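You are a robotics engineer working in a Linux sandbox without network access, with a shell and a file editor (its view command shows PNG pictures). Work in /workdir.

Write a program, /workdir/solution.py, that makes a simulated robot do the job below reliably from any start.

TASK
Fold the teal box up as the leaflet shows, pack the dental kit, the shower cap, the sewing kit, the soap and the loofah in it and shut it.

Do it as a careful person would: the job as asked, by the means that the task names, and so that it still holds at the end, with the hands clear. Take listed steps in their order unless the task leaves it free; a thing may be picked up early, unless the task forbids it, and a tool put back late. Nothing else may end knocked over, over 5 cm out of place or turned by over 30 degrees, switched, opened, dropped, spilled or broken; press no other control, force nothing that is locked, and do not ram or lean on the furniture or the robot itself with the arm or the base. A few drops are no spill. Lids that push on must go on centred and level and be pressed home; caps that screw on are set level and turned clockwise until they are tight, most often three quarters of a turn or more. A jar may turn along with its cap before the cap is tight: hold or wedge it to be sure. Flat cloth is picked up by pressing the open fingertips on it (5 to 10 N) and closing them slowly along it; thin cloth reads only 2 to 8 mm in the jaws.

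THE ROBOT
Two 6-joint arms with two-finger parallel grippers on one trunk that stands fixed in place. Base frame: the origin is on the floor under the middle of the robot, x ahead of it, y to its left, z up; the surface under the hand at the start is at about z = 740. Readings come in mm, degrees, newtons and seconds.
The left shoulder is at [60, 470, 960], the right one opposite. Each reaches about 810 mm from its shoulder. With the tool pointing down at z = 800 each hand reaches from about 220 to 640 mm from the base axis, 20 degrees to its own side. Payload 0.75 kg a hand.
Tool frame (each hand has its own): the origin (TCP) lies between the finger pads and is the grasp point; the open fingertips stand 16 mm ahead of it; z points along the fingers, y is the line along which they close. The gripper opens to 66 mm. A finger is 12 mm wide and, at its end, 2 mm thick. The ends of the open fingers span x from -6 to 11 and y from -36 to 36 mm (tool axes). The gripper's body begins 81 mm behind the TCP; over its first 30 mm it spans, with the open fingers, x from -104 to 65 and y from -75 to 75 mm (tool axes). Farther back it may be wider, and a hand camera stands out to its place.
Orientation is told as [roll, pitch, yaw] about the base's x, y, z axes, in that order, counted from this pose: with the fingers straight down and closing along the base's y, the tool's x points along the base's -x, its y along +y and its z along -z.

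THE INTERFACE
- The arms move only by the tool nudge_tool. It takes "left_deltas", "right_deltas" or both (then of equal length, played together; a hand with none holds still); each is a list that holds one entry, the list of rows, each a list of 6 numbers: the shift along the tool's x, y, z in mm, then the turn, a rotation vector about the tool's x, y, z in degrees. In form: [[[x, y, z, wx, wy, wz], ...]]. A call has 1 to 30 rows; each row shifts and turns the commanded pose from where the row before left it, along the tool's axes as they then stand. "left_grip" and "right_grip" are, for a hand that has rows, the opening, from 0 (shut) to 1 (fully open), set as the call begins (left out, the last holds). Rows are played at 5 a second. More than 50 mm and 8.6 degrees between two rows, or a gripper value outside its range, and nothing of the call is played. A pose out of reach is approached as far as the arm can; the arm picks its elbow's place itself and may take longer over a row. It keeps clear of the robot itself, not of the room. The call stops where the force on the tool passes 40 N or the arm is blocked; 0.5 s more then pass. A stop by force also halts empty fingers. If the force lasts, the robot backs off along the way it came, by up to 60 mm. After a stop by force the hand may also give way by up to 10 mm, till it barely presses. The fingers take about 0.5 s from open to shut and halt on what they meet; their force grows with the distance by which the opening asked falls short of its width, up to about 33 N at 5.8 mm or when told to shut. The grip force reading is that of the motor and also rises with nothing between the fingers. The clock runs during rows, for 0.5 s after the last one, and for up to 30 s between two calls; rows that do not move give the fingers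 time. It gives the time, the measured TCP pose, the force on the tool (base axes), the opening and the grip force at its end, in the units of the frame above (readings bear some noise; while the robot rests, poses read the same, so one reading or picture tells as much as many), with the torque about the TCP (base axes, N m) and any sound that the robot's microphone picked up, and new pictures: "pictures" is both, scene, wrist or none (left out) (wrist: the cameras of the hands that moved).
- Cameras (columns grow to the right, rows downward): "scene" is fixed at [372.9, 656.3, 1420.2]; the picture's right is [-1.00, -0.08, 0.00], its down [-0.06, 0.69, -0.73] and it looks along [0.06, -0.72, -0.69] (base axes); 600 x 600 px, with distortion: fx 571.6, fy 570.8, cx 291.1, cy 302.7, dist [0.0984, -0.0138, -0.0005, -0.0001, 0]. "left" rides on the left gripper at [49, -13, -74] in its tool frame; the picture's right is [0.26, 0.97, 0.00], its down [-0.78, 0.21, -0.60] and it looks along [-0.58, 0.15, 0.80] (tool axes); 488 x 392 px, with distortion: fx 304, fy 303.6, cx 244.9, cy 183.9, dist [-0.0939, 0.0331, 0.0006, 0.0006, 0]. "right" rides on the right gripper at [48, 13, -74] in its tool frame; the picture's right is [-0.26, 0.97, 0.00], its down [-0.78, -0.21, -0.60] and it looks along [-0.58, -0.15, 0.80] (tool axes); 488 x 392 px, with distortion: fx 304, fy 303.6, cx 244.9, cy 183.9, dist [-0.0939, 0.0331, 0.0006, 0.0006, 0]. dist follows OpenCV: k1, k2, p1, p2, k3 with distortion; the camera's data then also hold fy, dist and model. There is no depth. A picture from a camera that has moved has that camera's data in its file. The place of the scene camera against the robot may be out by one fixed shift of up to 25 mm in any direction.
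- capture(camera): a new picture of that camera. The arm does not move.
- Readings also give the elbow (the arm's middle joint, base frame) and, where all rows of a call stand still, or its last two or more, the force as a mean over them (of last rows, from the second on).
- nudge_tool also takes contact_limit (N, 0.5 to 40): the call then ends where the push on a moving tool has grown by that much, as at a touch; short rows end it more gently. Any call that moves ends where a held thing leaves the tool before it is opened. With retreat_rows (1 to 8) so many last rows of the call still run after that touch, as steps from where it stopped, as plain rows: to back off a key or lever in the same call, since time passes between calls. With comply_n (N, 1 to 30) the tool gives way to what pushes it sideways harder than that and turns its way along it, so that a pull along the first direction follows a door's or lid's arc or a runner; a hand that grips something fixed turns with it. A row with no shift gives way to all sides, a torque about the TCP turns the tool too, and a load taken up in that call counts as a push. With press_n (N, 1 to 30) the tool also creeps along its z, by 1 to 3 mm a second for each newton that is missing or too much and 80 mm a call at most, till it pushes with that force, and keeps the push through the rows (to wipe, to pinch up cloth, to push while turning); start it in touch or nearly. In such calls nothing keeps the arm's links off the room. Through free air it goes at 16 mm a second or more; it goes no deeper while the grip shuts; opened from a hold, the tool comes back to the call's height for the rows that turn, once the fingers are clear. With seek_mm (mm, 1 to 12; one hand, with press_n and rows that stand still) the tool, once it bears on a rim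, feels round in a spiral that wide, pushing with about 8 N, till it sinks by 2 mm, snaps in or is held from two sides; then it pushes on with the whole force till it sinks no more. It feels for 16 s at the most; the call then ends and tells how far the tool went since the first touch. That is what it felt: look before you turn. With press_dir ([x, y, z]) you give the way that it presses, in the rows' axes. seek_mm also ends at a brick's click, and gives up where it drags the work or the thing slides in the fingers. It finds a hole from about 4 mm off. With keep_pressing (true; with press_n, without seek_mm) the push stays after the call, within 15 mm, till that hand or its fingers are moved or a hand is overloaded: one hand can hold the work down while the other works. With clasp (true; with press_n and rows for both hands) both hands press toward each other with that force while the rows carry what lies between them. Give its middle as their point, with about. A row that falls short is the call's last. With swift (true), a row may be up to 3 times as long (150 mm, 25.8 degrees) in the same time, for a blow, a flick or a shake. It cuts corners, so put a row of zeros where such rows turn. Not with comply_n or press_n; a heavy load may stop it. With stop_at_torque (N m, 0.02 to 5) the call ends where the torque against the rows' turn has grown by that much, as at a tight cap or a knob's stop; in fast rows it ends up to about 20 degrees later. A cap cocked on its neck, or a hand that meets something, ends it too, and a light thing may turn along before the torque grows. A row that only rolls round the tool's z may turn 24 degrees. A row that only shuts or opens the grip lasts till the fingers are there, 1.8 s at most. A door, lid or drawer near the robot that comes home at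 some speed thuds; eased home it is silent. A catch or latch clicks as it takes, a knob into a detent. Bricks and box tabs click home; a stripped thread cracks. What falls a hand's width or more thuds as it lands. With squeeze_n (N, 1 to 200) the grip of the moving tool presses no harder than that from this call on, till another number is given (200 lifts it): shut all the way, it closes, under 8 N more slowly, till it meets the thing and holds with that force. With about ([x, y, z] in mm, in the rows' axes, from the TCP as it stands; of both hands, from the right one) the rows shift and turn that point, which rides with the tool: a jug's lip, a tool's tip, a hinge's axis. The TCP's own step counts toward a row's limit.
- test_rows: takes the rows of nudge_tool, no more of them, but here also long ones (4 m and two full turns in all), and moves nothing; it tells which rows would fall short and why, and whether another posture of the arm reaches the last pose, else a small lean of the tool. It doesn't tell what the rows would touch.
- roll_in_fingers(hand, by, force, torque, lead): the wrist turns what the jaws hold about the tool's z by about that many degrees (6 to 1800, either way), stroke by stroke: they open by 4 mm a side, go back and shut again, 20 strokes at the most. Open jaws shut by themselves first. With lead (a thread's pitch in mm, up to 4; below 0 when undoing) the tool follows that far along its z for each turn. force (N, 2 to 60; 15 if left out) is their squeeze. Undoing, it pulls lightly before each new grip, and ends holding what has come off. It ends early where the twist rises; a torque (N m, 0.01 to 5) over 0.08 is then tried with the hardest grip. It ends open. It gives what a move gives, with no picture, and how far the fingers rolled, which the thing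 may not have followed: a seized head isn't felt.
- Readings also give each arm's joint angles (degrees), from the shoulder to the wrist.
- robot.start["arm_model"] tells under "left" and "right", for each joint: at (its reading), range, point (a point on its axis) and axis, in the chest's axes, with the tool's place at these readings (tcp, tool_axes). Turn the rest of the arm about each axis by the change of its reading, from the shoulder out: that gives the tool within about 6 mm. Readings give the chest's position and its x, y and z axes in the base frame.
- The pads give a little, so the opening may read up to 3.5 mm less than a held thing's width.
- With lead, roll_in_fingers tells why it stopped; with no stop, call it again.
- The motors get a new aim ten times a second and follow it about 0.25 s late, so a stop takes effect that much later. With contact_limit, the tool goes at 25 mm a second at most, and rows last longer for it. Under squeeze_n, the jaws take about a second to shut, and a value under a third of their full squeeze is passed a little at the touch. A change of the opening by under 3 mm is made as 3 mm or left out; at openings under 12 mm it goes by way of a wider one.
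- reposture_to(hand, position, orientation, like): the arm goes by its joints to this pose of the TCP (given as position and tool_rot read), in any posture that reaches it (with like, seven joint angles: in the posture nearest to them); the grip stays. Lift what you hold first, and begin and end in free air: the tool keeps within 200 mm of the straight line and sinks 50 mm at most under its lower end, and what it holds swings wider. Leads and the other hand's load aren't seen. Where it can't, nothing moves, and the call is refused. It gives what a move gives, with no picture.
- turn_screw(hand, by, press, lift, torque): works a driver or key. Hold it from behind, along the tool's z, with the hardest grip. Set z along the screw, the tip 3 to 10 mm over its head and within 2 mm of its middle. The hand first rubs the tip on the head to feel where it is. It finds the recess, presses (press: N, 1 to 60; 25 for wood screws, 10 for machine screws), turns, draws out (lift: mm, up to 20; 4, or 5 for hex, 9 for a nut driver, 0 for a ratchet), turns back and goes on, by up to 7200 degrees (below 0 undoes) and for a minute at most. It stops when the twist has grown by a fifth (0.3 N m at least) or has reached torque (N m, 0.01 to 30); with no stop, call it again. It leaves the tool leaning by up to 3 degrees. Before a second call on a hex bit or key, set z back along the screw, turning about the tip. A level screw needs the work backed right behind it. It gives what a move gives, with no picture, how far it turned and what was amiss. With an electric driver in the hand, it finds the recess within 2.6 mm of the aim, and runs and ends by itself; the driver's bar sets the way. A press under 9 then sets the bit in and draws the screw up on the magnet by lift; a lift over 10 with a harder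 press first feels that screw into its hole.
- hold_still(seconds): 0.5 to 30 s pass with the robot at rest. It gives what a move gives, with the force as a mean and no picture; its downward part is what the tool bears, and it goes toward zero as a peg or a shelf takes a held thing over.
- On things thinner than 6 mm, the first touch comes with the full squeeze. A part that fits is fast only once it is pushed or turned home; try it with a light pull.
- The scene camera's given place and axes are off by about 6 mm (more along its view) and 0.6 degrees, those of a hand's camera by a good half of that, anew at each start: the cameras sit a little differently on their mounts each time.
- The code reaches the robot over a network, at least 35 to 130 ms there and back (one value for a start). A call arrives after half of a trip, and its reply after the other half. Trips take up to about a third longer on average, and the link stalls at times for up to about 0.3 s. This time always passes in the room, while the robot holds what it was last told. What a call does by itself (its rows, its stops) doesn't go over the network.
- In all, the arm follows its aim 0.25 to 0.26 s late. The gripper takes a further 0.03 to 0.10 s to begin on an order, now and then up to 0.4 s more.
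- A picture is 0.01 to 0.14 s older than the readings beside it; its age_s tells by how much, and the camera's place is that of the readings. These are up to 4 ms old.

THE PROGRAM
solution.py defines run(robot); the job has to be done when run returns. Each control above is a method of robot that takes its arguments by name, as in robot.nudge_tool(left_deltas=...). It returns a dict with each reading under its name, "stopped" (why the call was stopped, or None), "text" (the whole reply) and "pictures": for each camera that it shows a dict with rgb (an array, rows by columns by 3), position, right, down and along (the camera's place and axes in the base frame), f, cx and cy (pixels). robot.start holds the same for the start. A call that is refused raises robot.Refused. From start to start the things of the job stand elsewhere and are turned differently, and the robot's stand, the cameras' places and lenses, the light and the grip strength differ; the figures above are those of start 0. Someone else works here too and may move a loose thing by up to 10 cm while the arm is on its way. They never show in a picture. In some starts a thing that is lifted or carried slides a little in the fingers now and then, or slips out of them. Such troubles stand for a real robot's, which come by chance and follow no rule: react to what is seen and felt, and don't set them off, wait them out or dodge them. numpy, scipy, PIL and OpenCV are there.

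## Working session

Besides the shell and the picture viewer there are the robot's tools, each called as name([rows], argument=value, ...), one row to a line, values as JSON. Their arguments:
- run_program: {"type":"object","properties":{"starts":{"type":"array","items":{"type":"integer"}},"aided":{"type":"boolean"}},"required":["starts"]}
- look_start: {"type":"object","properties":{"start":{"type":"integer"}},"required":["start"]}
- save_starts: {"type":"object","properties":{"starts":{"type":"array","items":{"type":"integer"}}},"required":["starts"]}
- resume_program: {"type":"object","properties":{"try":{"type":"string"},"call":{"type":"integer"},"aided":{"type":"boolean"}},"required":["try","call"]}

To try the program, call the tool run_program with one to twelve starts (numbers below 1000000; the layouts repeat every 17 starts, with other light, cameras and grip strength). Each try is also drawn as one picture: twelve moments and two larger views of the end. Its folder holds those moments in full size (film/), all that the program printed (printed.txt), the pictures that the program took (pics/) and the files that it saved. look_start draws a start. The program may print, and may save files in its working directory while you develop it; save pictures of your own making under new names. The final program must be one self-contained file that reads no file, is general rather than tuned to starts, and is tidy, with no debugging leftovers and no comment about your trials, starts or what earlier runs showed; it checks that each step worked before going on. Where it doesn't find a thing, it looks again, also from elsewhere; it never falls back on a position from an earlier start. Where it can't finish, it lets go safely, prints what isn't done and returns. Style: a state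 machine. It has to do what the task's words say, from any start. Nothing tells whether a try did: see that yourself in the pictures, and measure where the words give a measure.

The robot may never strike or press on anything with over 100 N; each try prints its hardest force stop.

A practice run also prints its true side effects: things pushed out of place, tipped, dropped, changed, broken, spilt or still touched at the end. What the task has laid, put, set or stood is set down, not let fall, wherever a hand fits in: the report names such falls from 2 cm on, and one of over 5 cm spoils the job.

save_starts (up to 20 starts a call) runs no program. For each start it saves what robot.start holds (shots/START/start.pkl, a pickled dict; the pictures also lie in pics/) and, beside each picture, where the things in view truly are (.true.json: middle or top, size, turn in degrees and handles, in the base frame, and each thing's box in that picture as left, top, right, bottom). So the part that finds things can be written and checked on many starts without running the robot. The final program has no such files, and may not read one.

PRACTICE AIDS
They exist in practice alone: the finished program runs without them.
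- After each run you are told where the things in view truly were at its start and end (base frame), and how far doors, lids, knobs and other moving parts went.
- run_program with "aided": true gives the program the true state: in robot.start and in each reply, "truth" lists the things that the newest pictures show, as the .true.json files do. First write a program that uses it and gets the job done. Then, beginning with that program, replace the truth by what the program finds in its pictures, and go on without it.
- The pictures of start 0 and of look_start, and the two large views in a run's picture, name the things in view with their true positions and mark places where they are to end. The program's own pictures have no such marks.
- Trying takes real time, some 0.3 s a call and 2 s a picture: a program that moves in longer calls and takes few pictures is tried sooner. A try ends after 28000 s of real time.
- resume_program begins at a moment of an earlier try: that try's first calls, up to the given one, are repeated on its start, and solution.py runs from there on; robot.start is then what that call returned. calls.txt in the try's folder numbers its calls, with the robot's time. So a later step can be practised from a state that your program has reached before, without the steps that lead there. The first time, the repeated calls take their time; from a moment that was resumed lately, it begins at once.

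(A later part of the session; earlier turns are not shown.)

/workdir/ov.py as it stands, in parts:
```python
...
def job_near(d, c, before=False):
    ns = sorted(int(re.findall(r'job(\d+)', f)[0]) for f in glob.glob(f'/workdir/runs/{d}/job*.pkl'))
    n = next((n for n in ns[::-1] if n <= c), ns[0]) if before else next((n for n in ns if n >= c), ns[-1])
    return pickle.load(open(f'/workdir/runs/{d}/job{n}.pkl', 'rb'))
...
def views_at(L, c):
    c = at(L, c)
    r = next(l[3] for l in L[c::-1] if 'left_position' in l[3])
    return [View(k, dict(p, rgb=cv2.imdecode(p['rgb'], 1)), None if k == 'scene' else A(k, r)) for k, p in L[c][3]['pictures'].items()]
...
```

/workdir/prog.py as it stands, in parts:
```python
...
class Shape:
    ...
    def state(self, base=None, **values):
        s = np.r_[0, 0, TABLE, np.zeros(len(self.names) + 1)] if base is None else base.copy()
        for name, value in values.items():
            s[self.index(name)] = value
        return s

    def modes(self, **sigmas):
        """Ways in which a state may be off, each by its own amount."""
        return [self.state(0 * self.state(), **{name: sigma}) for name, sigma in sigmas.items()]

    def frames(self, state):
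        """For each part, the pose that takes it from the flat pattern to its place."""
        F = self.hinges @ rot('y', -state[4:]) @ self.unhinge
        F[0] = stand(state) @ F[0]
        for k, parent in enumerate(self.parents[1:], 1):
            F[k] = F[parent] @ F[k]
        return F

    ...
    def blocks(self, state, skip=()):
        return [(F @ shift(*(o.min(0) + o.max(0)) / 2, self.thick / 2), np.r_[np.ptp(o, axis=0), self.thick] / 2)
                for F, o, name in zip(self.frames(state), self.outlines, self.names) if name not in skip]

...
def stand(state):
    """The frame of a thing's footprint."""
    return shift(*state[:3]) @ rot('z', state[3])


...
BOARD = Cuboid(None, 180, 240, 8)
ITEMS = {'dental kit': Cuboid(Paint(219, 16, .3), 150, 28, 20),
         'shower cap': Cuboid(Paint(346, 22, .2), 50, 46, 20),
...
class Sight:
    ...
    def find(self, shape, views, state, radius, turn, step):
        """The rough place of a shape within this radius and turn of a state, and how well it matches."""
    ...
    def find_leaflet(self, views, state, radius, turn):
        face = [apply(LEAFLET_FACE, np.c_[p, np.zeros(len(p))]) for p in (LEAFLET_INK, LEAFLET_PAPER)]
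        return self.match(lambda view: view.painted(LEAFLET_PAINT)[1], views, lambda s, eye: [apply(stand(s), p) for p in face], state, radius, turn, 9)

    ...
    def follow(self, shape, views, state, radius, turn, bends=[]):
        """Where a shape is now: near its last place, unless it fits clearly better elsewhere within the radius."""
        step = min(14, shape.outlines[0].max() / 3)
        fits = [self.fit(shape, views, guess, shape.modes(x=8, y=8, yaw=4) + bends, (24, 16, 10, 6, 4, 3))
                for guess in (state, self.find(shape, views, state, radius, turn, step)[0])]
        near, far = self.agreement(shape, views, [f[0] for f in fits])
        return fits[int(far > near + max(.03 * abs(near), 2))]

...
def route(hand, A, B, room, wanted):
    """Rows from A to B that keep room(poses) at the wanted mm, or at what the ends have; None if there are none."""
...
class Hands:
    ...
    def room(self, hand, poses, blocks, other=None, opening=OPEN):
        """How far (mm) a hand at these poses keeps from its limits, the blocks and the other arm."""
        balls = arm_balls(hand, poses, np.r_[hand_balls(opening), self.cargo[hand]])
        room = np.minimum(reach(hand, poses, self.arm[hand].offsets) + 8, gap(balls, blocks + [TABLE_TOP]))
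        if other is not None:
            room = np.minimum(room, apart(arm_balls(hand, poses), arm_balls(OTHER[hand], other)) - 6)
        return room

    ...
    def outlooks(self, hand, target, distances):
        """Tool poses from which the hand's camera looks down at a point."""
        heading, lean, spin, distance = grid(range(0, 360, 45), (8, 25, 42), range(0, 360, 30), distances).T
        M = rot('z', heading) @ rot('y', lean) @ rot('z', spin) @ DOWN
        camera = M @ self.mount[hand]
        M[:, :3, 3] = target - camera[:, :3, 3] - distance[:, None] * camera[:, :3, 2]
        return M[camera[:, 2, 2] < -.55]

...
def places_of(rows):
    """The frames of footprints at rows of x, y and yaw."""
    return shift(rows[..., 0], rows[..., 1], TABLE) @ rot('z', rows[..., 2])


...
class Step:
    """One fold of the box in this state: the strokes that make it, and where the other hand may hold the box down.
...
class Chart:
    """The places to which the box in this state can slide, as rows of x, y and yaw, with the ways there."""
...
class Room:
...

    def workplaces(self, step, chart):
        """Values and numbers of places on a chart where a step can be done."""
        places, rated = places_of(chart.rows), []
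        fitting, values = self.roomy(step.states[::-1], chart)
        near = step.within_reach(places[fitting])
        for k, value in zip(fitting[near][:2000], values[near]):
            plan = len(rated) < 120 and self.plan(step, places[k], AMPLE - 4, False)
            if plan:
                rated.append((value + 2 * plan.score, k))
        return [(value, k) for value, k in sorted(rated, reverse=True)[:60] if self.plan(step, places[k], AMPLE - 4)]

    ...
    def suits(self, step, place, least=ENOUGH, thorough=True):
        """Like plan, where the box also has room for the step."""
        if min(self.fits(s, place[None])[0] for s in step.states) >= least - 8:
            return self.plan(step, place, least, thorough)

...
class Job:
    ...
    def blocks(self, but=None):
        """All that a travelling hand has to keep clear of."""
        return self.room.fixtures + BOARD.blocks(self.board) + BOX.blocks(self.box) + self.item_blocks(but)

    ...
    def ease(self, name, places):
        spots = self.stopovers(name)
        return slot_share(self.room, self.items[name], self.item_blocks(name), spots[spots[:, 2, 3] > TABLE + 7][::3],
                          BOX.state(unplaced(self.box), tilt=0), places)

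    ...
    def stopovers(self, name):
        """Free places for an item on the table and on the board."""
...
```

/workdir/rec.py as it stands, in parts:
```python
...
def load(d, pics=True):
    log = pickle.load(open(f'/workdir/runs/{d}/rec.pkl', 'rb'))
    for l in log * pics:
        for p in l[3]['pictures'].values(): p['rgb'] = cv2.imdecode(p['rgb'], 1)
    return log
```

```bash
cd /workdir && cat rec.py | head -50; cat > mem.py <<'E'
"""peak memory of the survey's vision, replayed"""
import resource, tracemalloc
from ov import *
rss=lambda: resource.getrusage(resource.RUSAGE_SELF).ru_maxrss//1024
print('import',rss())
d='092_start127'; L=rec.load(d,False); J=job_near(d,20); L=[l for l in L if l[0]<30]; print('loaded',rss())
tracemalloc.start()
def peak(n): print(n, [x>>20 for x in tracemalloc.get_traced_memory()], '%.1f'%(time.time()-peak.t)); tracemalloc.reset_peak(); peak.t=time.time()
peak.t=time.time()
V=[v for l in L if l[1]=='capture' and l[0]<25 for v in views_at(L,l[0])]; peak('views %d'%len(V))
S=J['sight']; S.screen=BOX.frames(J['box'])
S.find_leaflet(V[-3:], np.array([650, 50, TABLE, -90]), 560, 90); peak('leaflet')
S.find(BOX, V[-3:], BOX.state(x=MIDDLE[0], y=MIDDLE[1]), 330, 180, 22); peak('box')
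S.fit(BOX, V, J['box'], BOX.modes(x=30, y=30, yaw=5), (40, 30, 20, 14, 10, 7, 5, 3, 3), True); peak('fit')
S.find(ITEMS['dental kit'], V, BOARD.state(x=450, y=-50, z=TABLE + BOARD.thick), 500, 90, 14); peak('kit')
for n,s in J['items'].items(): S.follow(ITEMS[n],V,s,260,90); peak(n)
S.follow(ITEMS[n],V[-5:],s,600,90); peak(n)
j=Job.__new__(Job); j.__dict__.update(J); j.items={k:Item(ITEMS[k],s) for k,s in j.items.items()}; del V
st=Step('right',j.box); peak('step'); j.room.suits(st,stand(j.box)); peak('suits')
b=BOX.state(j.box,right=88); ch=Chart(j.room,b); peak('chart'); st=Step('left',b); j.room.workplaces(st,ch); peak('workplaces')
h='left'; P=j.hands.outlooks(h,j.box[:3],(260,340,420)); j.hands.room(h,P,j.blocks()); peak('tour')
route(h,j.hands.arm[h].aim,P[0],lambda p:j.hands.room(h,p,j.blocks(),j.hands.arm['right'].aim),300); peak('route')
j.stopovers('soap'); peak('stop'); j.ease('soap',places_of(ch.rows[:4000])); peak('ease'); print(rss())
E
python3 mem.py
```

```text
"""Development wrapper: records replies, logs truth, saves and resumes the job."""
import sys, pickle, time, cv2, numpy as np, traceback
np.set_printoptions(precision=1, suppress=True, linewidth=220)
class Rec:
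    def __init__(s, robot):
        s.robot, s.start, s.Refused, s.log, s.truth, s.calls, s.t0 = robot, robot.start, robot.Refused, [], {}, 0, time.time()
        s.seen = []; s.keep('start', {}, robot.start)
    def keep(s, name, args, r):
        s.now = {t['name'].replace('teal box ', ''): t for t in r.get('truth') or []}; s.truth.update(s.now)
        pics = {c: dict(p, rgb=cv2.imencode('.png', p['rgb'])[1]) for c, p in (r.get('pictures') or {}).items()}
        s.log.append((s.calls, name, args, dict(r, pictures=pics), time.time() - s.t0))
    def __getattr__(s, name):
        def call(**args):
            r = getattr(s.robot, name)(**args); s.calls += 1; s.keep(name, args, r); return r
        return call
    def dump(s): pickle.dump(s.log, open('rec.pkl', 'wb')); pickle.dump(s.seen, open('seen.pkl', 'wb'))
def load(d, pics=True):
    log = pickle.load(open(f'/workdir/runs/{d}/rec.pkl', 'rb'))
    for l in log * pics:
        for p in l[3]['pictures'].values(): p['rgb'] = cv2.imdecode(p['rgb'], 1)
    return log
import 87
loaded 175
views 12 [28, 32] 0.1
leaflet [33, 49] 0.8
box [39, 50] 0.2
fit [52, 58] 1.7
kit [71, 86] 0.5
dental kit [71, 89] 0.7
shower cap [90, 108] 1.0
sewing kit [109, 127] 1.1
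soap [127, 145] 1.2
loofah [146, 164] 1.1
loofah [146, 170] 1.0
step [0, 146] 9.9
suits [0, 3] 0.1
chart [0, 42] 4.2
workplaces [0, 45] 9.1
tour [0, 2] 0.0
route [0, 77] 0.2
stop [0, 4] 0.0
ease [0, 5] 7.2
332
```

```bash
cd /workdir && ls && wc -l src/* && cat build.sh && cat cfg.json && cat solution.py && free -m && ps aux --sort=-%mem | head -5
```

```text
__pycache__
an1.py
an10.py
an11.py
an2.py
an3.py
an4.py
an5.py
an6.py
an7.py
an8.py
an9.py
bg.sh
brief.sh
build.sh
calls.sh
cfg.json
core.py
d1.txt
d2.txt
dev.py
dev_solution.py
devjob.py
dream.py
dream.txt
dreams
drift.py
drift2.py
dv.py
e1.py
e2.py
e3.py
e4.py
e5.py
e6.py
e7.py
ed.py
exp1.py
f1.py
f2.py
f3.py
fake.py
fing.py
flow.sh
fronts.py
good077.py
good080.py
good084.py
hold.py
its.py
its2.py
jl.py
l2.sh
last.sh
lay.py
layouts.pkl
leaflets.pkl
lib.py
mem.py
mont.py
moves.py
o1
o2
odd.py
ov.py
patch1.py
ph.py
pics
plan.pkl
prog.py
pur.py
pushes.pkl
pushes.py
rec.py
runs
sh.py
shots
shuts.py
sk.py
sk2.py
sk3.py
solution.py
src
src_077b
src_079
src_082
src_083
src_084
src_089
src_091
src_093
st.sh
start0
stats.py
stops.py
t1.py
t10.py
t10.txt
t11.py
t2.py
t3.py
t4.py
t5.py
t6.py
t7.py
t8.py
t9.py
top.py
tv.py
v
vb.py
vd.py
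vi.py
world.py
   228 src/p1_geometry.py
   198 src/p2_shapes.py
   226 src/p3_vision.py
   255 src/p4_motion.py
   220 src/p5_strokes.py
   416 src/p6_plan.py
   136 src/p7_pack.py
   784 src/p8_job.py
  2463 total
#!/bin/bash
cd /workdir; python3 - <<'PY'
import glob
open('prog.py','w').write('\n\n'.join(open(f).read() for f in sorted(glob.glob('src/p*.py'))))
PY
python3 -c "import prog"
{"troubles": 10, "folds": 5, "real": 3600}
import os, sys
os.environ['OMP_NUM_THREADS'] = os.environ['OPENBLAS_NUM_THREADS'] = '1'
sys.path.insert(0, '/workdir')
from devjob import run
               total        used        free      shared  buff/cache   available
Mem:            3984         357        3442          13         431        3627
Swap:              0           0           0
USER       PID %CPU %MEM    VSZ   RSS TTY      STAT START   TIME COMMAND
root         1  0.4  0.3  69204 15620 ?        S<Ll Jan03   4:44 /process_api --firecracker-init --addr 0.0.0.0:2024 --max-ws-buffer-size 32768 --block-local-connections --log-vsock-port 5002 --control-vsock-port 5001 --listen-vsock-port 2024 --tcp-readiness-only --auth-required
agent     4386  0.0  0.1   7112  4188 ?        R    01:20   0:00 ps aux --sort=-%mem
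agent     1420  0.0  0.0   6012  3492 ?        Ss   Jan03   0:01 bash /dev/fd/3
```

```bash
cd /workdir && cat src/p1* src/p2* && cat mem.py
```

```text
"""Folds the teal mailer box, packs the five sundries into it and shuts it.

Lengths are in mm, angles in degrees, forces in N. Poses are 4x4 matrices.
"""
import contextlib
import copy
import functools
import itertools
import re
from collections import Counter, namedtuple

import cv2
import numpy as np
from scipy.ndimage import map_coordinates
from scipy.sparse import csgraph, csr_matrix
from scipy.spatial import cKDTree
from scipy.spatial.transform import Rotation

TABLE = 740.0
HANDS = ('left', 'right')
OTHER = {'left': 'right', 'right': 'left'}


class Failed(Exception):
    """A step did not work out."""


class Hopeless(Failed):
    """Trying again would not help."""


class Hidden(Failed):
    """An item is not to be seen."""


class Blocked(Failed):
    """A move was stopped or fell short."""


# ------------------------------------------------------------------ geometry

inv = np.linalg.inv


def sind(a):
    return np.sin(np.radians(a))


def cosd(a):
    return np.cos(np.radians(a))


def atand(y, x):
    return np.degrees(np.arctan2(y, x))


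def wrap(a):
    return (a + 180) % 360 - 180


def norm(v):
    return np.sqrt(np.einsum('...i,...i', v, v))


def unit(v):
    return v / (norm(v)[..., None] + 1e-9)


def grid(*axes):
    return np.stack(np.meshgrid(*axes, indexing='ij'), -1).reshape(-1, len(axes)).astype(float)


def rot(axis, deg):
    """A turn, or an array of them, about 'x', 'y' or 'z'."""
    i, j = {'x': (1, 2), 'y': (2, 0), 'z': (0, 1)}[axis]
    M = np.zeros(np.shape(deg) + (4, 4)) + np.eye(4)
    M[..., i, i] = M[..., j, j] = cosd(deg)
    M[..., j, i] = sind(deg)
    M[..., i, j] = -M[..., j, i]
    return M


def shift(x=0., y=0., z=0.):
    """A shift, or an array of them."""
    M = np.zeros(np.broadcast(x, y, z).shape + (4, 4)) + np.eye(4)
    M[..., 0, 3], M[..., 1, 3], M[..., 2, 3] = x, y, z
    return M


def rigid(position, axes):
    M = shift(*position)
    M[:3, :3] = axes
    return M


def twist(v):
    """The pose made of a shift and a rotation vector."""
    return rigid(v[:3], Rotation.from_rotvec(v[3:6], degrees=True).as_matrix())


def untwist(M):
    return np.r_[M[:3, 3], Rotation.from_matrix(M[:3, :3]).as_rotvec(degrees=True)]


def apply(M, points):
    """Points taken through a pose, or through each of an array of poses."""
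    return np.asarray(points, float) @ np.swapaxes(M[..., :3, :3], -1, -2) + (M[..., None, :3, 3] if M.ndim > 2 else M[:3, 3])


def line(A, B, mm=25., deg=6., least=1):
    """Poses from A (left out) to B in equal steps."""
    d = untwist(inv(A) @ B)
    n = max(least, int(np.ceil(max(norm(d[:3]) / mm, norm(d[3:]) / deg) - 1e-9)))
    return [A @ twist(d * (i + 1) / n) for i in range(n)]


def gap(balls, blocks):
    """The least distance between balls (centres, radii) and blocks (pose, half sizes)."""
    centres, radii = balls
    least = np.full(centres.shape[:-2], 99.)
    for pose, half in blocks:
        d = abs((centres - pose[:3, 3]) @ pose[:3, :3]) - half
        deepest = np.maximum(np.maximum(d[..., 0], d[..., 1]), d[..., 2])
        least = np.minimum(least, (np.where(deepest < 0, deepest, norm(np.maximum(d, 0))) - radii).min(-1))
    return least


# ------------------------------------------------------------------ the arms

SHOULDER = {'left': np.array([60., 470, 960]), 'right': np.array([60., -470, 960])}
UPPER_ARM, FOREARM, HAND, ELBOW_SET = 305.9, 300.0, 199.7, 11.3
TIP, OPEN = 16.0, 66.0
DOWN = np.diag([-1., 1., -1., 1.])
DECK = (shift(-328, 0, 336), np.array([500., 1000, 500]))
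COLUMN = (shift(z=500), np.array([80., 80, 500]))
BODY = [DECK] + [(shift(*at[:2], 900), np.array([110., 110, 250])) for at in SHOULDER.values()]
TABLE_TOP = (shift(z=TABLE - 500), np.array([2000., 2000, 500]))


def mirrored(balls, middle):
    return np.r_[balls, np.multiply(balls, [1, -1, 1, 1]), middle].astype(float)


# Balls (x, y, z, radius in the tool frame) over the hull that the robot keeps clear of itself.
HULL = mirrored([[0, 35, 3, 11], [15, 55, -13, 0], [24, 56, -45, 5], [-25, 55, -39, 3], [27, 69, -77, 0], [-17, 69, -74, 5],
                 [-3, 73, -91, 8], [0, 28, -90, 8], [0, 42, -35, 12], [54, 21, -84, 6]],
                [[-96, 0, -115, 21], [-60, 0, -125, 14], [-25, 0, -141, 11], [0, 0, -125, 20], [2, 0, -166, 34], [1, 0, -206, 30]])


def hand_balls(opening):
    """Balls over the hand itself at this opening."""
    w = opening / 2
    return mirrored([[0, w + 2, 7, 7], [0, w + 4, -12, 11], [0, w + 8, -35, 17], [0, w + 12, -58, 23], [0, 60, -90, 17],
                     [0, 28, -92, 18], [46, 13, -88, 19]],
                    [[-86, 0, -120, 28], [-45, 0, -125, 22], [0, 0, -125, 38], [0, 0, -165, 36], [0, 0, -205, 42]])


def placed(balls, M):
    return apply(M, balls[:, :3]), balls[:, 3]


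def solve(hand, M):
    """Joint angles, elbow and wrist for tool poses."""
    wrist = M[..., :3, 3] - HAND * M[..., :3, 2]
    w = wrist - SHOULDER[hand]
    head = np.arctan2(w[..., 1], w[..., 0])
    bend = np.arccos(np.clip((norm(w) ** 2 - UPPER_ARM ** 2 - FOREARM ** 2) / (2 * UPPER_ARM * FOREARM), -1, 1))
    up = np.arctan2(norm(w[..., :2]), w[..., 2]) - np.arctan2(FOREARM * np.sin(bend), UPPER_ARM + FOREARM * np.cos(bend))
    c, s = np.cos(head)[..., None], np.sin(head)[..., None]
    elbow = SHOULDER[hand] + UPPER_ARM * np.concatenate([np.sin(up)[..., None] * c, np.sin(up)[..., None] * s, np.cos(up)[..., None]], -1)
    out, Y = c * M[..., 0, :3] + s * M[..., 1, :3], c * M[..., 1, :3] - s * M[..., 0, :3]
    c, s = np.cos(up + bend)[..., None], np.sin(up + bend)[..., None]
    X, Z = c * out - s * M[..., 2, :3], s * out + c * M[..., 2, :3]
    q = np.stack([head, up, bend, np.arctan2(Y[..., 2], X[..., 2]), np.arccos(np.clip(Z[..., 2], -1, 1)), np.arctan2(Z[..., 1], -Z[..., 0])], -1)
    return np.degrees(q) + [0, -ELBOW_SET, ELBOW_SET, 0, 0, 0], elbow, wrist


def ik(hand, M):
    return solve(hand, M)[0]


def links(hand, q):
    """The frames of waist, elbow, forearm, wrist and tool at these joint angles."""
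    q = np.moveaxis(np.asarray(q, float), -1, 0)
    waist = shift(*SHOULDER[hand]) @ rot('z', q[0])
    elbow = waist @ rot('y', q[1] + ELBOW_SET) @ shift(z=UPPER_ARM)
    fore = elbow @ rot('y', q[2] - ELBOW_SET) @ shift(z=FOREARM) @ rot('z', q[3])
    wrist = fore @ rot('y', q[4])
    return waist, elbow, fore, wrist, wrist @ rot('z', q[5]) @ shift(z=HAND)


def fk(hand, q):
    return links(hand, q)[-1]


def arm_balls(hand, M, balls=HULL):
    """Balls over hand, forearm and upper arm."""
    _, elbow, wrist = solve(hand, M)
    t = np.arange(1, 7)[:, None] / 6
    fore = wrist[..., None, :] + t * (elbow - wrist)[..., None, :]
    upper = elbow[..., None, :] + t[:4] * (SHOULDER[hand] - elbow)[..., None, :]
    return np.concatenate([apply(M, balls[:, :3]), fore, upper], -2), np.r_[balls[:, 3], [33] * 5, 48, [38] * 4]


def reach(hand, M, offsets, sunk=0):
    """The room (about mm) left to the ends of the joints and to the robot's body.

    The joints are off by the offsets, and the command of a hand that presses is sunk below its pose.
    """
    q, _, wrist = solve(hand, M)
    q, span = q - offsets, norm(wrist - SHOULDER[hand])
    joints = np.minimum.reduce([596 - span, span - 170, 3 * (67.5 - q[..., 1]), 3 * (150 - abs(q[..., 3])),
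                                3 * (121 - q[..., 4]), 3 * (q[..., 4] - 12), 3 * (167 - abs(q[..., 5]))])
    body = np.array(gap(placed(HULL, shift(z=-sunk) @ M), BODY) + 8)
    near = (joints > -10) & (body > 0) & (body < 60)
    body[near] = np.minimum(body[near], gap(placed(HULL, shift(z=-sunk) @ fk(hand, q[near])), BODY))
    return np.minimum(joints + 10, body)


def unbroken(hand, paths):
    """Whether the joints can follow these paths without a jump."""
    return (abs(np.diff(ik(hand, paths), axis=-2)) < 90).all((-1, -2))


def apart(first, second):
    """The room between two sets of balls, less what the robot keeps between its arms."""
    (A, a), (B, b) = first, second
    return (norm(A[..., :, None, :] - B[..., None, :, :]) - a[:, None] - b).min((-1, -2)) - 10
# ------------------------------------------------------------------ the things

class Shape:
    """Convex slabs on hinges. Each part: (parent, hinge point and heading, outline when all lie flat).

    A state holds x, y, z, yaw, the tilt about the first hinge, and one angle for each hinged part.
    """

    def __init__(self, paint, thick, parts):
        self.paint, self.thick, self.names = paint, thick, list(parts)
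        self.parents = [self.names.index(p) if p else None for p, _, _ in parts.values()]
        self.hinges = np.array([shift(x, y, thick / 2) @ rot('z', a) for _, (x, y, a), _ in parts.values()])
        self.unhinge = inv(self.hinges)
        self.outlines = [cv2.convexHull(np.float32(o))[:, 0].astype(float) for _, _, o in parts.values()]
        self.sides = np.zeros((len(parts), max(map(len, self.outlines)), 3))
        rim = []
        for k, outline in enumerate(self.outlines):
            for i, (a, b) in enumerate(zip(outline, np.roll(outline, -1, 0))):
                length = norm(b - a)
                out = np.array([b[1] - a[1], a[0] - b[0]]) / length
                self.sides[k, i] = *out, -out @ a
                n = int((length - 4) / min(8, np.ptp(outline, axis=0).max() / 12))
                rim += [[k, *(a + (b - a) * t), z, *out, 0] for t in (np.arange(n) + 1) / (n + 1) for z in (0, thick)]
        rim = np.array(rim)
        self.part, self.rim, self.outward = rim[:, 0].astype(int), rim[:, 1:4], rim[:, 4:]

    def index(self, name):
        """Where a state holds this value or the angle of this part."""
        return (['x', 'y', 'z', 'yaw', 'tilt'] + self.names[1:]).index(name)

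    def state(self, base=None, **values):
        s = np.r_[0, 0, TABLE, np.zeros(len(self.names) + 1)] if base is None else base.copy()
        for name, value in values.items():
            s[self.index(name)] = value
        return s

    def modes(self, **sigmas):
        """Ways in which a state may be off, each by its own amount."""
        return [self.state(0 * self.state(), **{name: sigma}) for name, sigma in sigmas.items()]

    def frames(self, state):
        """For each part, the pose that takes it from the flat pattern to its place."""
        F = self.hinges @ rot('y', -state[4:]) @ self.unhinge
        F[0] = stand(state) @ F[0]
        for k, parent in enumerate(self.parents[1:], 1):
            F[k] = F[parent] @ F[k]
        return F

    def crease(self, state, name):
        """The frame of a part's crease: on the parent's lower face, x across it and out, z up."""
        k = self.names.index(name)
        return self.frames(state)[self.parents[k]] @ self.hinges[k] @ shift(z=-self.thick / 2)

    def blocks(self, state, skip=()):
        return [(F @ shift(*(o.min(0) + o.max(0)) / 2, self.thick / 2), np.r_[np.ptp(o, axis=0), self.thick] / 2)
                for F, o, name in zip(self.frames(state), self.outlines, self.names) if name not in skip]

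    def bears(self, state, point):
        """Whether a point lies over the first part."""
        return (abs(apply(inv(stand(state)), point)[:2]) < self.outlines[0].max(0)).all()

    def rim_points(self, frames):
        return np.einsum('nij,nj->ni', frames[self.part, :3, :3], self.rim) + frames[self.part, :3, 3]

    def corners(self, frames):
        return np.concatenate([apply(frame, np.insert(outline, 2, 0, 1)) for frame, outline in zip(frames, self.outlines)])

    def covers(self, frames, eye, rays, within=np.inf):
        """Which of the rays from the eye meet the shape, within so many of their lengths."""
        start = np.einsum('kji,kj->ki', frames[:, :3, :3], eye - frames[:, :3, 3])[:, None]
        way = rays @ frames[:, :3, :3]
        far = (self.thick / 2 - start[..., 2:]) / (way[..., 2:] + 1e-12)
        hit = start + far * way
        hit[..., 2] = 1
        return (((hit @ np.swapaxes(self.sides, 1, 2)).max(-1) <= 0) & (far[..., 0] > 0) & (far[..., 0] < within)).any(0)

    def silhouette(self, frames, eye):
        """The rim points at which the eye sees the paint end: their numbers, and the way out across the line of sight."""
        R, points = frames[self.part, :3, :3], self.rim_points(frames)
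        side, face = np.einsum('nij,nj->ni', R, self.outward), R[..., 2] * np.sign(self.rim[:, 2:] - 1e-3)
        sight = points - eye
        n = np.flatnonzero((sight * face).sum(1) <= 0)
        out = across(np.cross(side[n], face[n]), sight[n], side[n])
        free = ~self.covers(frames, eye, sight[n] + 4 * out)
        return n[free], out[free]


def across(edges, sight, sides):
    """Unit vectors square to edges and to the lines of sight, toward the given sides."""
    out = np.cross(edges, sight)
    return out * (np.sign((out * sides).sum(1)) / (norm(out) + 1e-9))[:, None]


def stand(state):
    """The frame of a thing's footprint."""
    return shift(*state[:3]) @ rot('z', state[3])


def carried(state, old, new):
    """A state that goes along with another thing's move on the table."""
    return np.r_[apply(stand(new) @ inv(stand(old)), state[:3])[:2], state[2], state[3] + new[3] - old[3], state[4:]]


def offset(first, second):
    """About how far (mm) two states of a thing lie from one another."""
    return norm((first - second)[[0, 1, 3]] * [1, 1, 2])


def unplaced(state):
    """A state in the frame of its own footprint."""
    return np.r_[np.zeros(4), state[4:]]


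def span(x, y0, y1, x1=None):
    """An outline from y0 to y1 that reaches x to both sides (x1 at the far end)."""
    return [(-x, y0), (x, y0), (x1 or x, y1), (-(x1 or x), y1)]


class Cuboid(Shape):
    def __init__(self, paint, length, width, height):
        super().__init__(paint, height, {'body': (None, (0, 0, 0), span(length / 2, -width / 2, width / 2))})
        self.size = np.array([length, width, height], float)

    def silhouette(self, frames, eye):
        """The foot of the sides that the eye sees and, since these may lie in shadow, the whole rim of the top."""
        sight, side = self.rim_points(frames) - eye, self.outward @ frames[0, :3, :3].T
        n = np.flatnonzero((self.rim[:, 2] > 0) | ((sight * side).sum(1) < 0))
        return n, across(np.cross(side[n], [0, 0, 1]), sight[n], side[n])


def blank():
    """The box's pattern: x to the right, y toward the lid, the origin under the middle of the base."""
    parts = {'base': (None, (0, 86.5, -90), span(101.5, -86.5, 86.5)),
             'front': ('base', (0, -86.5, -90), span(101.5, -86.5, -137.6)),
             'top': ('front', (0, -137.6, -90), span(98.5, -137.6, -144.4)),
             'inner': ('top', (0, -144.4, -90), span(98.5, -144.4, -194.3, 96.5)),
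             'back': ('base', (0, 86.5, 90), span(101.5, 86.5, 137.6)),
             'lid': ('back', (0, 137.6, 90), span(97.5, 137.6, 300.7)),
             'flap': ('lid', (0, 300.7, 90), span(92, 300.7, 344, 80))}
    for name, s in (('right', 1), ('left', -1)):
        parts[name] = ('base', (101.5 * s, 0, 90 - 90 * s), [(x * s, y) for x in (101.5, 153) for y in (-83, 83)])
        for end, e in (('front', -1), ('back', 1)):
            outline = ((104.5, 83), (151, 83), (151, 122), (141, 143), (104.5, 143))
            parts[f'{name}_{end}_ear'] = (name, (101.5 * s, 83 * e, 90 * e), [(x * s, y * e) for x, y in outline])
        outline = ((97, 143), (105, 144), (118, 156), (131, 173), (140.3, 190), (140.3, 277), (97, 294.5))
        parts[f'{name}_wing'] = ('lid', (97 * s, 233, 90 - 90 * s), [(x * s, y) for x, y in outline])
    return Shape(Paint(174, 31, .22, False), 3., parts)


def rockings(state):
    """The box lying on its base, and on its lid."""
    return [BOX.state(state, tilt=tilt) for tilt in (0, state[BOX.index('back')])]


def bends(state, locked):
    """The ways in which the creases of the box in this state may be off."""
    bent = {name: 8 for name in BOX.names[1:]
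            if name not in locked and abs(state[BOX.index(name.split('_')[0] if 'ear' in name else name)]) > 5}
    linked = []
    if 20 < state[BOX.index('top')] + state[BOX.index('inner')] < 140:
        linked.append(BOX.modes(top=15, inner=-15))
    if state[4] and 'back' not in locked:
        linked.append(BOX.modes(tilt=bent.pop('back', 8), back=8))
    elif 'back' in bent:
        bent.setdefault('lid', 3)
    return BOX.modes(**bent) + list(map(sum, linked))


# A hue, how far it may be off, the least saturation, and whether it is a small glossy pack's.
Paint = namedtuple('Paint', 'hue slack saturation glossy', defaults=[True])

BOX = blank()
BOARD = Cuboid(None, 180, 240, 8)
ITEMS = {'dental kit': Cuboid(Paint(219, 16, .3), 150, 28, 20),
         'shower cap': Cuboid(Paint(346, 22, .2), 50, 46, 20),
         'sewing kit': Cuboid(Paint(270, 25, .2), 56, 40, 17),
         'soap': Cuboid(Paint(103, 30, .22), 54, 40, 19),
         'loofah': Cuboid(Paint(30, 14, .55), 56, 38, 22)}

# The leaflet's face, with points on it that lie in its teal drawings and between them.
LEAFLET_FACE = shift(y=-96.5) @ rot('x', 60)
LEAFLET_PAINT = Paint(165, 42, .1, False)
LEAFLET_INK = [(x + d, y) for x, y in ((-101, 48), (101, 30), (101, 62), (-152, 142), (-54, 130), (52, 126), (152, 143),
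                                       (-152, 218), (-52, 227), (52, 226), (152, 228)) for d in (-14, 14)]
LEAFLET_PAPER = [(x, y) for x in (-180, -25, 40, 170) for y in (25, 70)] + [(x, y) for x in (-100, 0, 100) for y in (115, 190, 280)]


DESK = np.array([415., 700.])


def walls(pose, distances):
    """Blocks for walls round a point, at a distance for each heading."""
    return [(pose @ rot('z', heading) @ shift(far + 500), np.array([500., 2000, 2000])) for heading, far in distances.items()]


def leaflet_blocks(pose, slack):
    return [(pose @ LEAFLET_FACE @ shift(y=150), np.array([210., 150, 0]) + slack),
            (pose @ shift(y=55, z=130), np.array([210., 42, 130]) + slack)]
"""peak memory of the survey's vision, replayed"""
import resource, tracemalloc
from ov import *
rss=lambda: resource.getrusage(resource.RUSAGE_SELF).ru_maxrss//1024
print('import',rss())
d='092_start127'; L=rec.load(d,False); J=job_near(d,20); L=[l for l in L if l[0]<30]; print('loaded',rss())
tracemalloc.start()
def peak(n): print(n, [x>>20 for x in tracemalloc.get_traced_memory()], '%.1f'%(time.time()-peak.t)); tracemalloc.reset_peak(); peak.t=time.time()
peak.t=time.time()
V=[v for l in L if l[1]=='capture' and l[0]<25 for v in views_at(L,l[0])]; peak('views %d'%len(V))
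S=J['sight']; S.screen=BOX.frames(J['box'])
S.find_leaflet(V[-3:], np.array([650, 50, TABLE, -90]), 560, 90); peak('leaflet')
S.find(BOX, V[-3:], BOX.state(x=MIDDLE[0], y=MIDDLE[1]), 330, 180, 22); peak('box')
S.fit(BOX, V, J['box'], BOX.modes(x=30, y=30, yaw=5), (40, 30, 20, 14, 10, 7, 5, 3, 3), True); peak('fit')
S.find(ITEMS['dental kit'], V, BOARD.state(x=450, y=-50, z=TABLE + BOARD.thick), 500, 90, 14); peak('kit')
for n,s in J['items'].items(): S.follow(ITEMS[n],V,s,260,90); peak(n)
S.follow(ITEMS[n],V[-5:],s,600,90); peak(n)
j=Job.__new__(Job); j.__dict__.update(J); j.items={k:Item(ITEMS[k],s) for k,s in j.items.items()}; del V
st=Step('right',j.box); peak('step'); j.room.suits(st,stand(j.box)); peak('suits')
b=BOX.state(j.box,right=88); ch=Chart(j.room,b); peak('chart'); st=Step('left',b); j.room.workplaces(st,ch); peak('workplaces')
h='left'; P=j.hands.outlooks(h,j.box[:3],(260,340,420)); j.hands.room(h,P,j.blocks()); peak('tour')
route(h,j.hands.arm[h].aim,P[0],lambda p:j.hands.room(h,p,j.blocks(),j.hands.arm['right'].aim),300); peak('route')
j.stopovers('soap'); peak('stop'); j.ease('soap',places_of(ch.rows[:4000])); peak('ease'); print(rss())
```

```bash
cd /workdir && cat src/p3*
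```

```text
# ------------------------------------------------------------------ seeing

def hulls(mask):
    """The mask with each patch filled out to its convex hull, over lettering."""
    filled = np.zeros(mask.shape, np.uint8)
    joined = cv2.morphologyEx(np.uint8(mask), cv2.MORPH_CLOSE, np.ones((5, 5)))
    for patch in cv2.findContours(joined, cv2.RETR_EXTERNAL, cv2.CHAIN_APPROX_SIMPLE)[0]:
        cv2.fillConvexPoly(filled, cv2.convexHull(patch), 1)
    return filled > 0


def grown(seeds, mask):
    """The seeds with those patches of the mask that consist of them to a good part."""
    _, labels = cv2.connectedComponents(np.uint8(seeds | mask), connectivity=4)
    share = np.bincount(labels.ravel(), seeds.ravel()) / np.maximum(np.bincount(labels.ravel()), 1)
    return seeds | (share > .12)[labels]


class View:
    """A picture freed of its lens's distortion."""

    def __init__(self, camera, picture, arm=None):
        self.camera = camera
        self.K = np.array([[picture['f'], 0, picture['cx']], [0, picture.get('fy', picture['f']), picture['cy']], [0, 0, 1.]])
        rgb = cv2.undistort(np.ascontiguousarray(picture['rgb']), self.K, np.array(picture.get('dist', np.zeros(5)), float))
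        self.rgb = cv2.GaussianBlur(rgb.astype(np.float32), (0, 0), .7)
        self.given = rigid(picture['position'], np.column_stack([picture[k] for k in ('right', 'down', 'along')]))
        if arm:
            self.q, self.mount = arm.q, inv(arm.reported) @ self.given
        self.maps = {}

    def pose(self, errors):
        """Where the camera truly is, given the errors of its mount (6) and of its arm's joints (6)."""
        if self.camera == 'scene':
            return self.given @ twist(errors)
        return fk(self.camera, self.q + errors[6:]) @ self.mount @ twist(errors)

    def project(self, pose, points):
        p = (points - pose[:3, 3]) @ (pose[:3, :3] @ self.K.T)
        return p[..., :2] / np.maximum(p[..., 2:], 1e-3)

    def painted(self, paint):
        """How strongly each pixel shows the paint, and its verdict: 1 this paint, -1 another, about 0 if it cannot be told."""
        if paint not in self.maps:
            hue, saturation, value = cv2.split(cv2.cvtColor(self.rgb, cv2.COLOR_RGB2HSV))
            warm = self.rgb[..., 0] - self.rgb[..., 2]
            coloured = saturation * value > .25 * value + 5
            if paint is None:
                strength, mine = -value, (value < 110) & (warm > .22 * value + 2)
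            else:
                strength = self.rgb @ np.float32(cosd(paint.hue - np.array([0, 120, 240])) * 2 / 3)
                mine = (abs(wrap(hue - paint.hue)) < paint.slack) & (saturation * value > paint.saturation * value + 4)
            other = (value > 110) | (warm > .2 * value + 2) | coloured
            if paint and paint.glossy:
                mine = grown(mine, (abs(wrap(hue - paint.hue)) < paint.slack) & (saturation > paint.saturation * np.interp(value, (170, 220), (1, .4))))
                other = np.where(other & (value < 230), 1, .2) * ~hulls(mine)
            self.maps[paint] = strength, np.where(mine, 1, -1. * other).astype(np.float32)
        return self.maps[paint]

    def warmth(self):
        """How yellow each pixel is; not a number on things that are dark or cold in colour."""
        warmth = np.log((self.rgb[..., 0] + 5) / (self.rgb[..., 2] + 5))
        return np.where((self.rgb.max(-1) > 70) & (warmth > 0), warmth, np.nan)

    def edges(self, paint, pose, points, out, search):
        """The paint's borders near these silhouette points: which have one, where it is, and its normal (shorter from close by)."""
        strength, verdict = self.painted(paint)
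        at = self.project(pose, points)
        normal = self.project(pose, points + .1 * out) - at
        coarse = np.clip(300 / norm(points - pose[:3, 3]), 1, 3)[:, None]
        normal *= coarse / (norm(normal)[:, None] + 1e-9)
        steps = np.arange(-search - 3, search + 3.1, .5)
        n = np.flatnonzero(((at > 0) & (at < verdict.shape[::-1])).all(1))
        x, y = np.moveaxis(at[n, None] + steps[:, None] * normal[n, None], -1, 0)
        s, v = map_coordinates(strength, [y, x], order=1), map_coordinates(verdict, [y, x], order=0)
        fall = s[:, 4:-8] - s[:, 8:-4]
        good = (v[:, :-12] > 0) & (v[:, 12:] < 0) & (fall > 6)
        good[:, 1:-1] &= (fall[:, 1:-1] >= fall[:, :-2]) & (fall[:, 1:-1] >= fall[:, 2:])
        good[:, [0, -1]] = False
        k = np.where(good, fall / (1 + abs(steps[6:-6]) / search), 0).argmax(1)
        found = np.flatnonzero(k)
        n, k = n[found], k[found]
        a, b, c = (fall[found, k + i] for i in (-1, 0, 1))
        offset = steps[k + 6] + .25 * (a - c) / (a - 2 * b + c - 1e-6)
        return n, at[n] + offset[:, None] * normal[n], normal[n] / coarse[n] ** 2


class Sight:
    """Finds things in views, and the errors of the cameras' places along with them."""
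    MOUNT, JOINTS, STAND = [4, 4, 7, .4, .4, .4], [1.5, .5, .5, 2, 2, 2], [15, 15, 15, .7, .7, .7]
    PRIOR = {'left': np.r_[MOUNT, JOINTS], 'right': np.r_[MOUNT, JOINTS], 'scene': np.array(STAND)}

    def __init__(self):
        self.errors = {camera: 0. * prior for camera, prior in self.PRIOR.items()}
        self.screen = None

    def pose(self, view):
        return view.pose(self.errors[view.camera])

    def unscreened(self, shape, eye, points):
        """Which of these points of an item are not hidden by the box, whose frames are the screen."""
        if shape not in ITEMS.values():
            return np.ones(len(points), bool)
        return ~BOX.covers(self.screen, eye, points - eye, .995)

    def match(self, judge, views, samples, state, radius, turn, step):
        """Tries places around a state; samples(state, eye) gives points where judge(view) should be high, and where low."""
        best = None
        for step in (step, step / 3):
            size = max(norm(np.concatenate(samples(state, self.pose(views[0])[:3, 3]))[:, :2] - state[:2]).mean(), step)
            turns = np.linspace(-turn, turn, 2 * int(np.ceil(np.radians(turn) * size / step)) + 1)
            shifts = np.c_[grid(*[np.arange(-(radius // step), radius // step + 1) * step] * 2, [0])]
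            score = np.zeros((len(turns), len(shifts)), np.float32)
            for view in views:
                pose = self.pose(view)
                blur = .4 * step * view.K[0, 0] / max(norm(state[:3] - pose[:3, 3]), 250)
                verdict = cv2.GaussianBlur(judge(view), (0, 0), blur)
                P = pose[:3, :3] @ view.K.T
                moved = np.float32((shifts + state[:3] - pose[:3, 3]) @ P)
                for sign, points in zip((1, -1), samples(state, pose[:3, 3])):
                    points = points[::1 + len(points) // 60] - state[:3]
                    for i, turned in enumerate(np.float32(apply(rot('z', turns), points) @ P)):
                        x, y, z = (moved[:, None, k] + turned[:, k] for k in range(3))
                        z = np.maximum(z, 1e-3)
                        score[i] += sign * cv2.remap(verdict, x / z, y / z, cv2.INTER_NEAREST).mean(1)
            i, j = np.unravel_index(score.argmax(), score.shape)
            state, best = state.copy(), score[i, j]
            state[:2] += shifts[j, :2]
            state[3] += turns[i]
            radius, turn = step, min(turn, np.degrees(step / size))
        return state, best

    def find(self, shape, views, state, radius, turn, step):
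        """The rough place of a shape within this radius and turn of a state, and how well it matches."""
        def samples(s, eye):
            frames = shape.frames(s)
            n, out = shape.silhouette(frames, eye)
            points = shape.rim_points(frames)[n]
            return points - .8 * step * out, points + .8 * step * out
        return self.match(lambda view: view.painted(shape.paint)[1], views, samples, state, radius, turn, step)

    def find_leaflet(self, views, state, radius, turn):
        face = [apply(LEAFLET_FACE, np.c_[p, np.zeros(len(p))]) for p in (LEAFLET_INK, LEAFLET_PAPER)]
        return self.match(lambda view: view.painted(LEAFLET_PAINT)[1], views, lambda s, eye: [apply(stand(s), p) for p in face], state, radius, turn, 9)

    def find_desk(self, views, state, things):
        """The table's middle and its heading away from the robot; things are the outlines of what lies on it."""
        def covered(view):
            mask = np.zeros(view.rgb.shape[:2], np.uint8)
            for points in things:
                cv2.fillConvexPoly(mask, cv2.convexHull(np.int32(np.clip(view.project(self.pose(view), points), -9999, 9999))), 1)
            return mask

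        def beside(view):
            return view.warmth()[cv2.dilate(covered(view), np.ones((61, 61))) > covered(view)]

        def judge(view):
            """High on the table, and low on walls and floor, which are yellower."""
            table = np.nanmedian(np.concatenate([beside(v) for v in views if v.camera == view.camera]))
            return np.float32(np.where(covered(view), .1, np.nan_to_num(np.clip(table + .15 - view.warmth(), -.25, .15))))

        def rim(half):
            return np.c_[np.r_[grid((-1, 1), np.linspace(-.95, .95, 15)), grid(np.linspace(-.95, .95, 14), (-1, 1))] * half, np.zeros(58)]

        for radius, turn, step in ((200, 35, 24), (12, 1, 6)):
            state = self.match(judge, views, lambda s, eye: [apply(stand(s), rim(DESK + d)) for d in (-step - 8, step + 8)], state, radius, turn, step)[0]
        return state

    def fit(self, shape, views, state, modes, searches, calibrate=False):
        """Fits a shape's silhouettes to the pictures, changing its state along the given modes.

        Gives the state, the share of each mode's uncertainty that remains, and the number of rim points that agree.
        """
        cameras = list(self.errors) if calibrate else []
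        z = np.concatenate([np.zeros(len(modes))] + [self.errors[c] / self.PRIOR[c] for c in cameras])
        cuts = np.cumsum([len(modes)] + [len(self.errors[c]) for c in cameras])

        def model(z):
            parts = np.split(z, cuts)
            errors = {**self.errors, **{c: e * self.PRIOR[c] for c, e in zip(cameras, parts[1:])}}
            frames = shape.frames(state + parts[0] @ modes)
            return frames, shape.rim_points(frames), [view.pose(errors[view.camera]) for view in views], errors

        def misses(z):
            _, points, poses, _ = model(z)
            return np.concatenate([((view.project(pose, points[n]) - at) * normal).sum(1)
                                   for view, pose, (n, at, normal) in zip(views, poses, seen)])

        for search in searches:
            frames, points, poses, _ = model(z)
            seen = []
            for view, pose in zip(views, poses):
                n, out = shape.silhouette(frames, pose[:3, 3])
                shown = self.unscreened(shape, pose[:3, 3], points[n] + 2 * out)
                found, at, normal = view.edges(shape.paint, pose, points[n[shown]], out[shown], search)
                seen.append((n[shown][found], at, normal))
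            r = misses(z)
            J = np.column_stack([(misses(z + dz) - r) / .01 for dz in .01 * np.eye(len(z))])
            step = 0 * z
            for _ in range(6):
                weight = .3 / (1 + ((r + J @ step) / max(search / 4, .7)) ** 2) / max(search / 4, 1)
                H = J.T @ (weight[:, None] * J) + np.eye(len(z))
                step = -np.linalg.solve(H, J.T @ (weight * r) + z)
            z = z + step
        self.errors = model(z)[3]
        return state + z[:len(modes)] @ modes, np.sqrt(np.diag(inv(H)))[:len(modes)], int((abs(r + J @ step) < 1.5).sum())

    def follow(self, shape, views, state, radius, turn, bends=[]):
        """Where a shape is now: near its last place, unless it fits clearly better elsewhere within the radius."""
        step = min(14, shape.outlines[0].max() / 3)
        fits = [self.fit(shape, views, guess, shape.modes(x=8, y=8, yaw=4) + bends, (24, 16, 10, 6, 4, 3))
                for guess in (state, self.find(shape, views, state, radius, turn, step)[0])]
        near, far = self.agreement(shape, views, [f[0] for f in fits])
        return fits[int(far > near + max(.03 * abs(near), 2))]

    def agreement(self, shape, views, states):
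        """For each state, the pixels of the shape's paint that it covers, less those of other colours."""
        scores = np.zeros(len(states))
        for view in views:
            pose, verdict = self.pose(view), view.painted(shape.paint)[1][2::6, 2::6]
            y, x = np.nonzero(verdict)
            rays = np.c_[6 * x + 2, 6 * y + 2, np.ones(len(x))] @ (pose[:3, :3] @ inv(view.K)).T
            level = pose[:3, 3] + rays * (states[0][2] + shape.thick - pose[2, 3]) / np.minimum(rays[:, 2:], -.01)
            weight = np.clip((pose[2, 3] - TABLE - 50) / 220, .2, 1) ** 2 * self.unscreened(shape, pose[:3, 3], level)
            scores += [weight * verdict[y, x] @ shape.covers(shape.frames(s), pose[:3, 3], rays) for s in states]
        return scores
```

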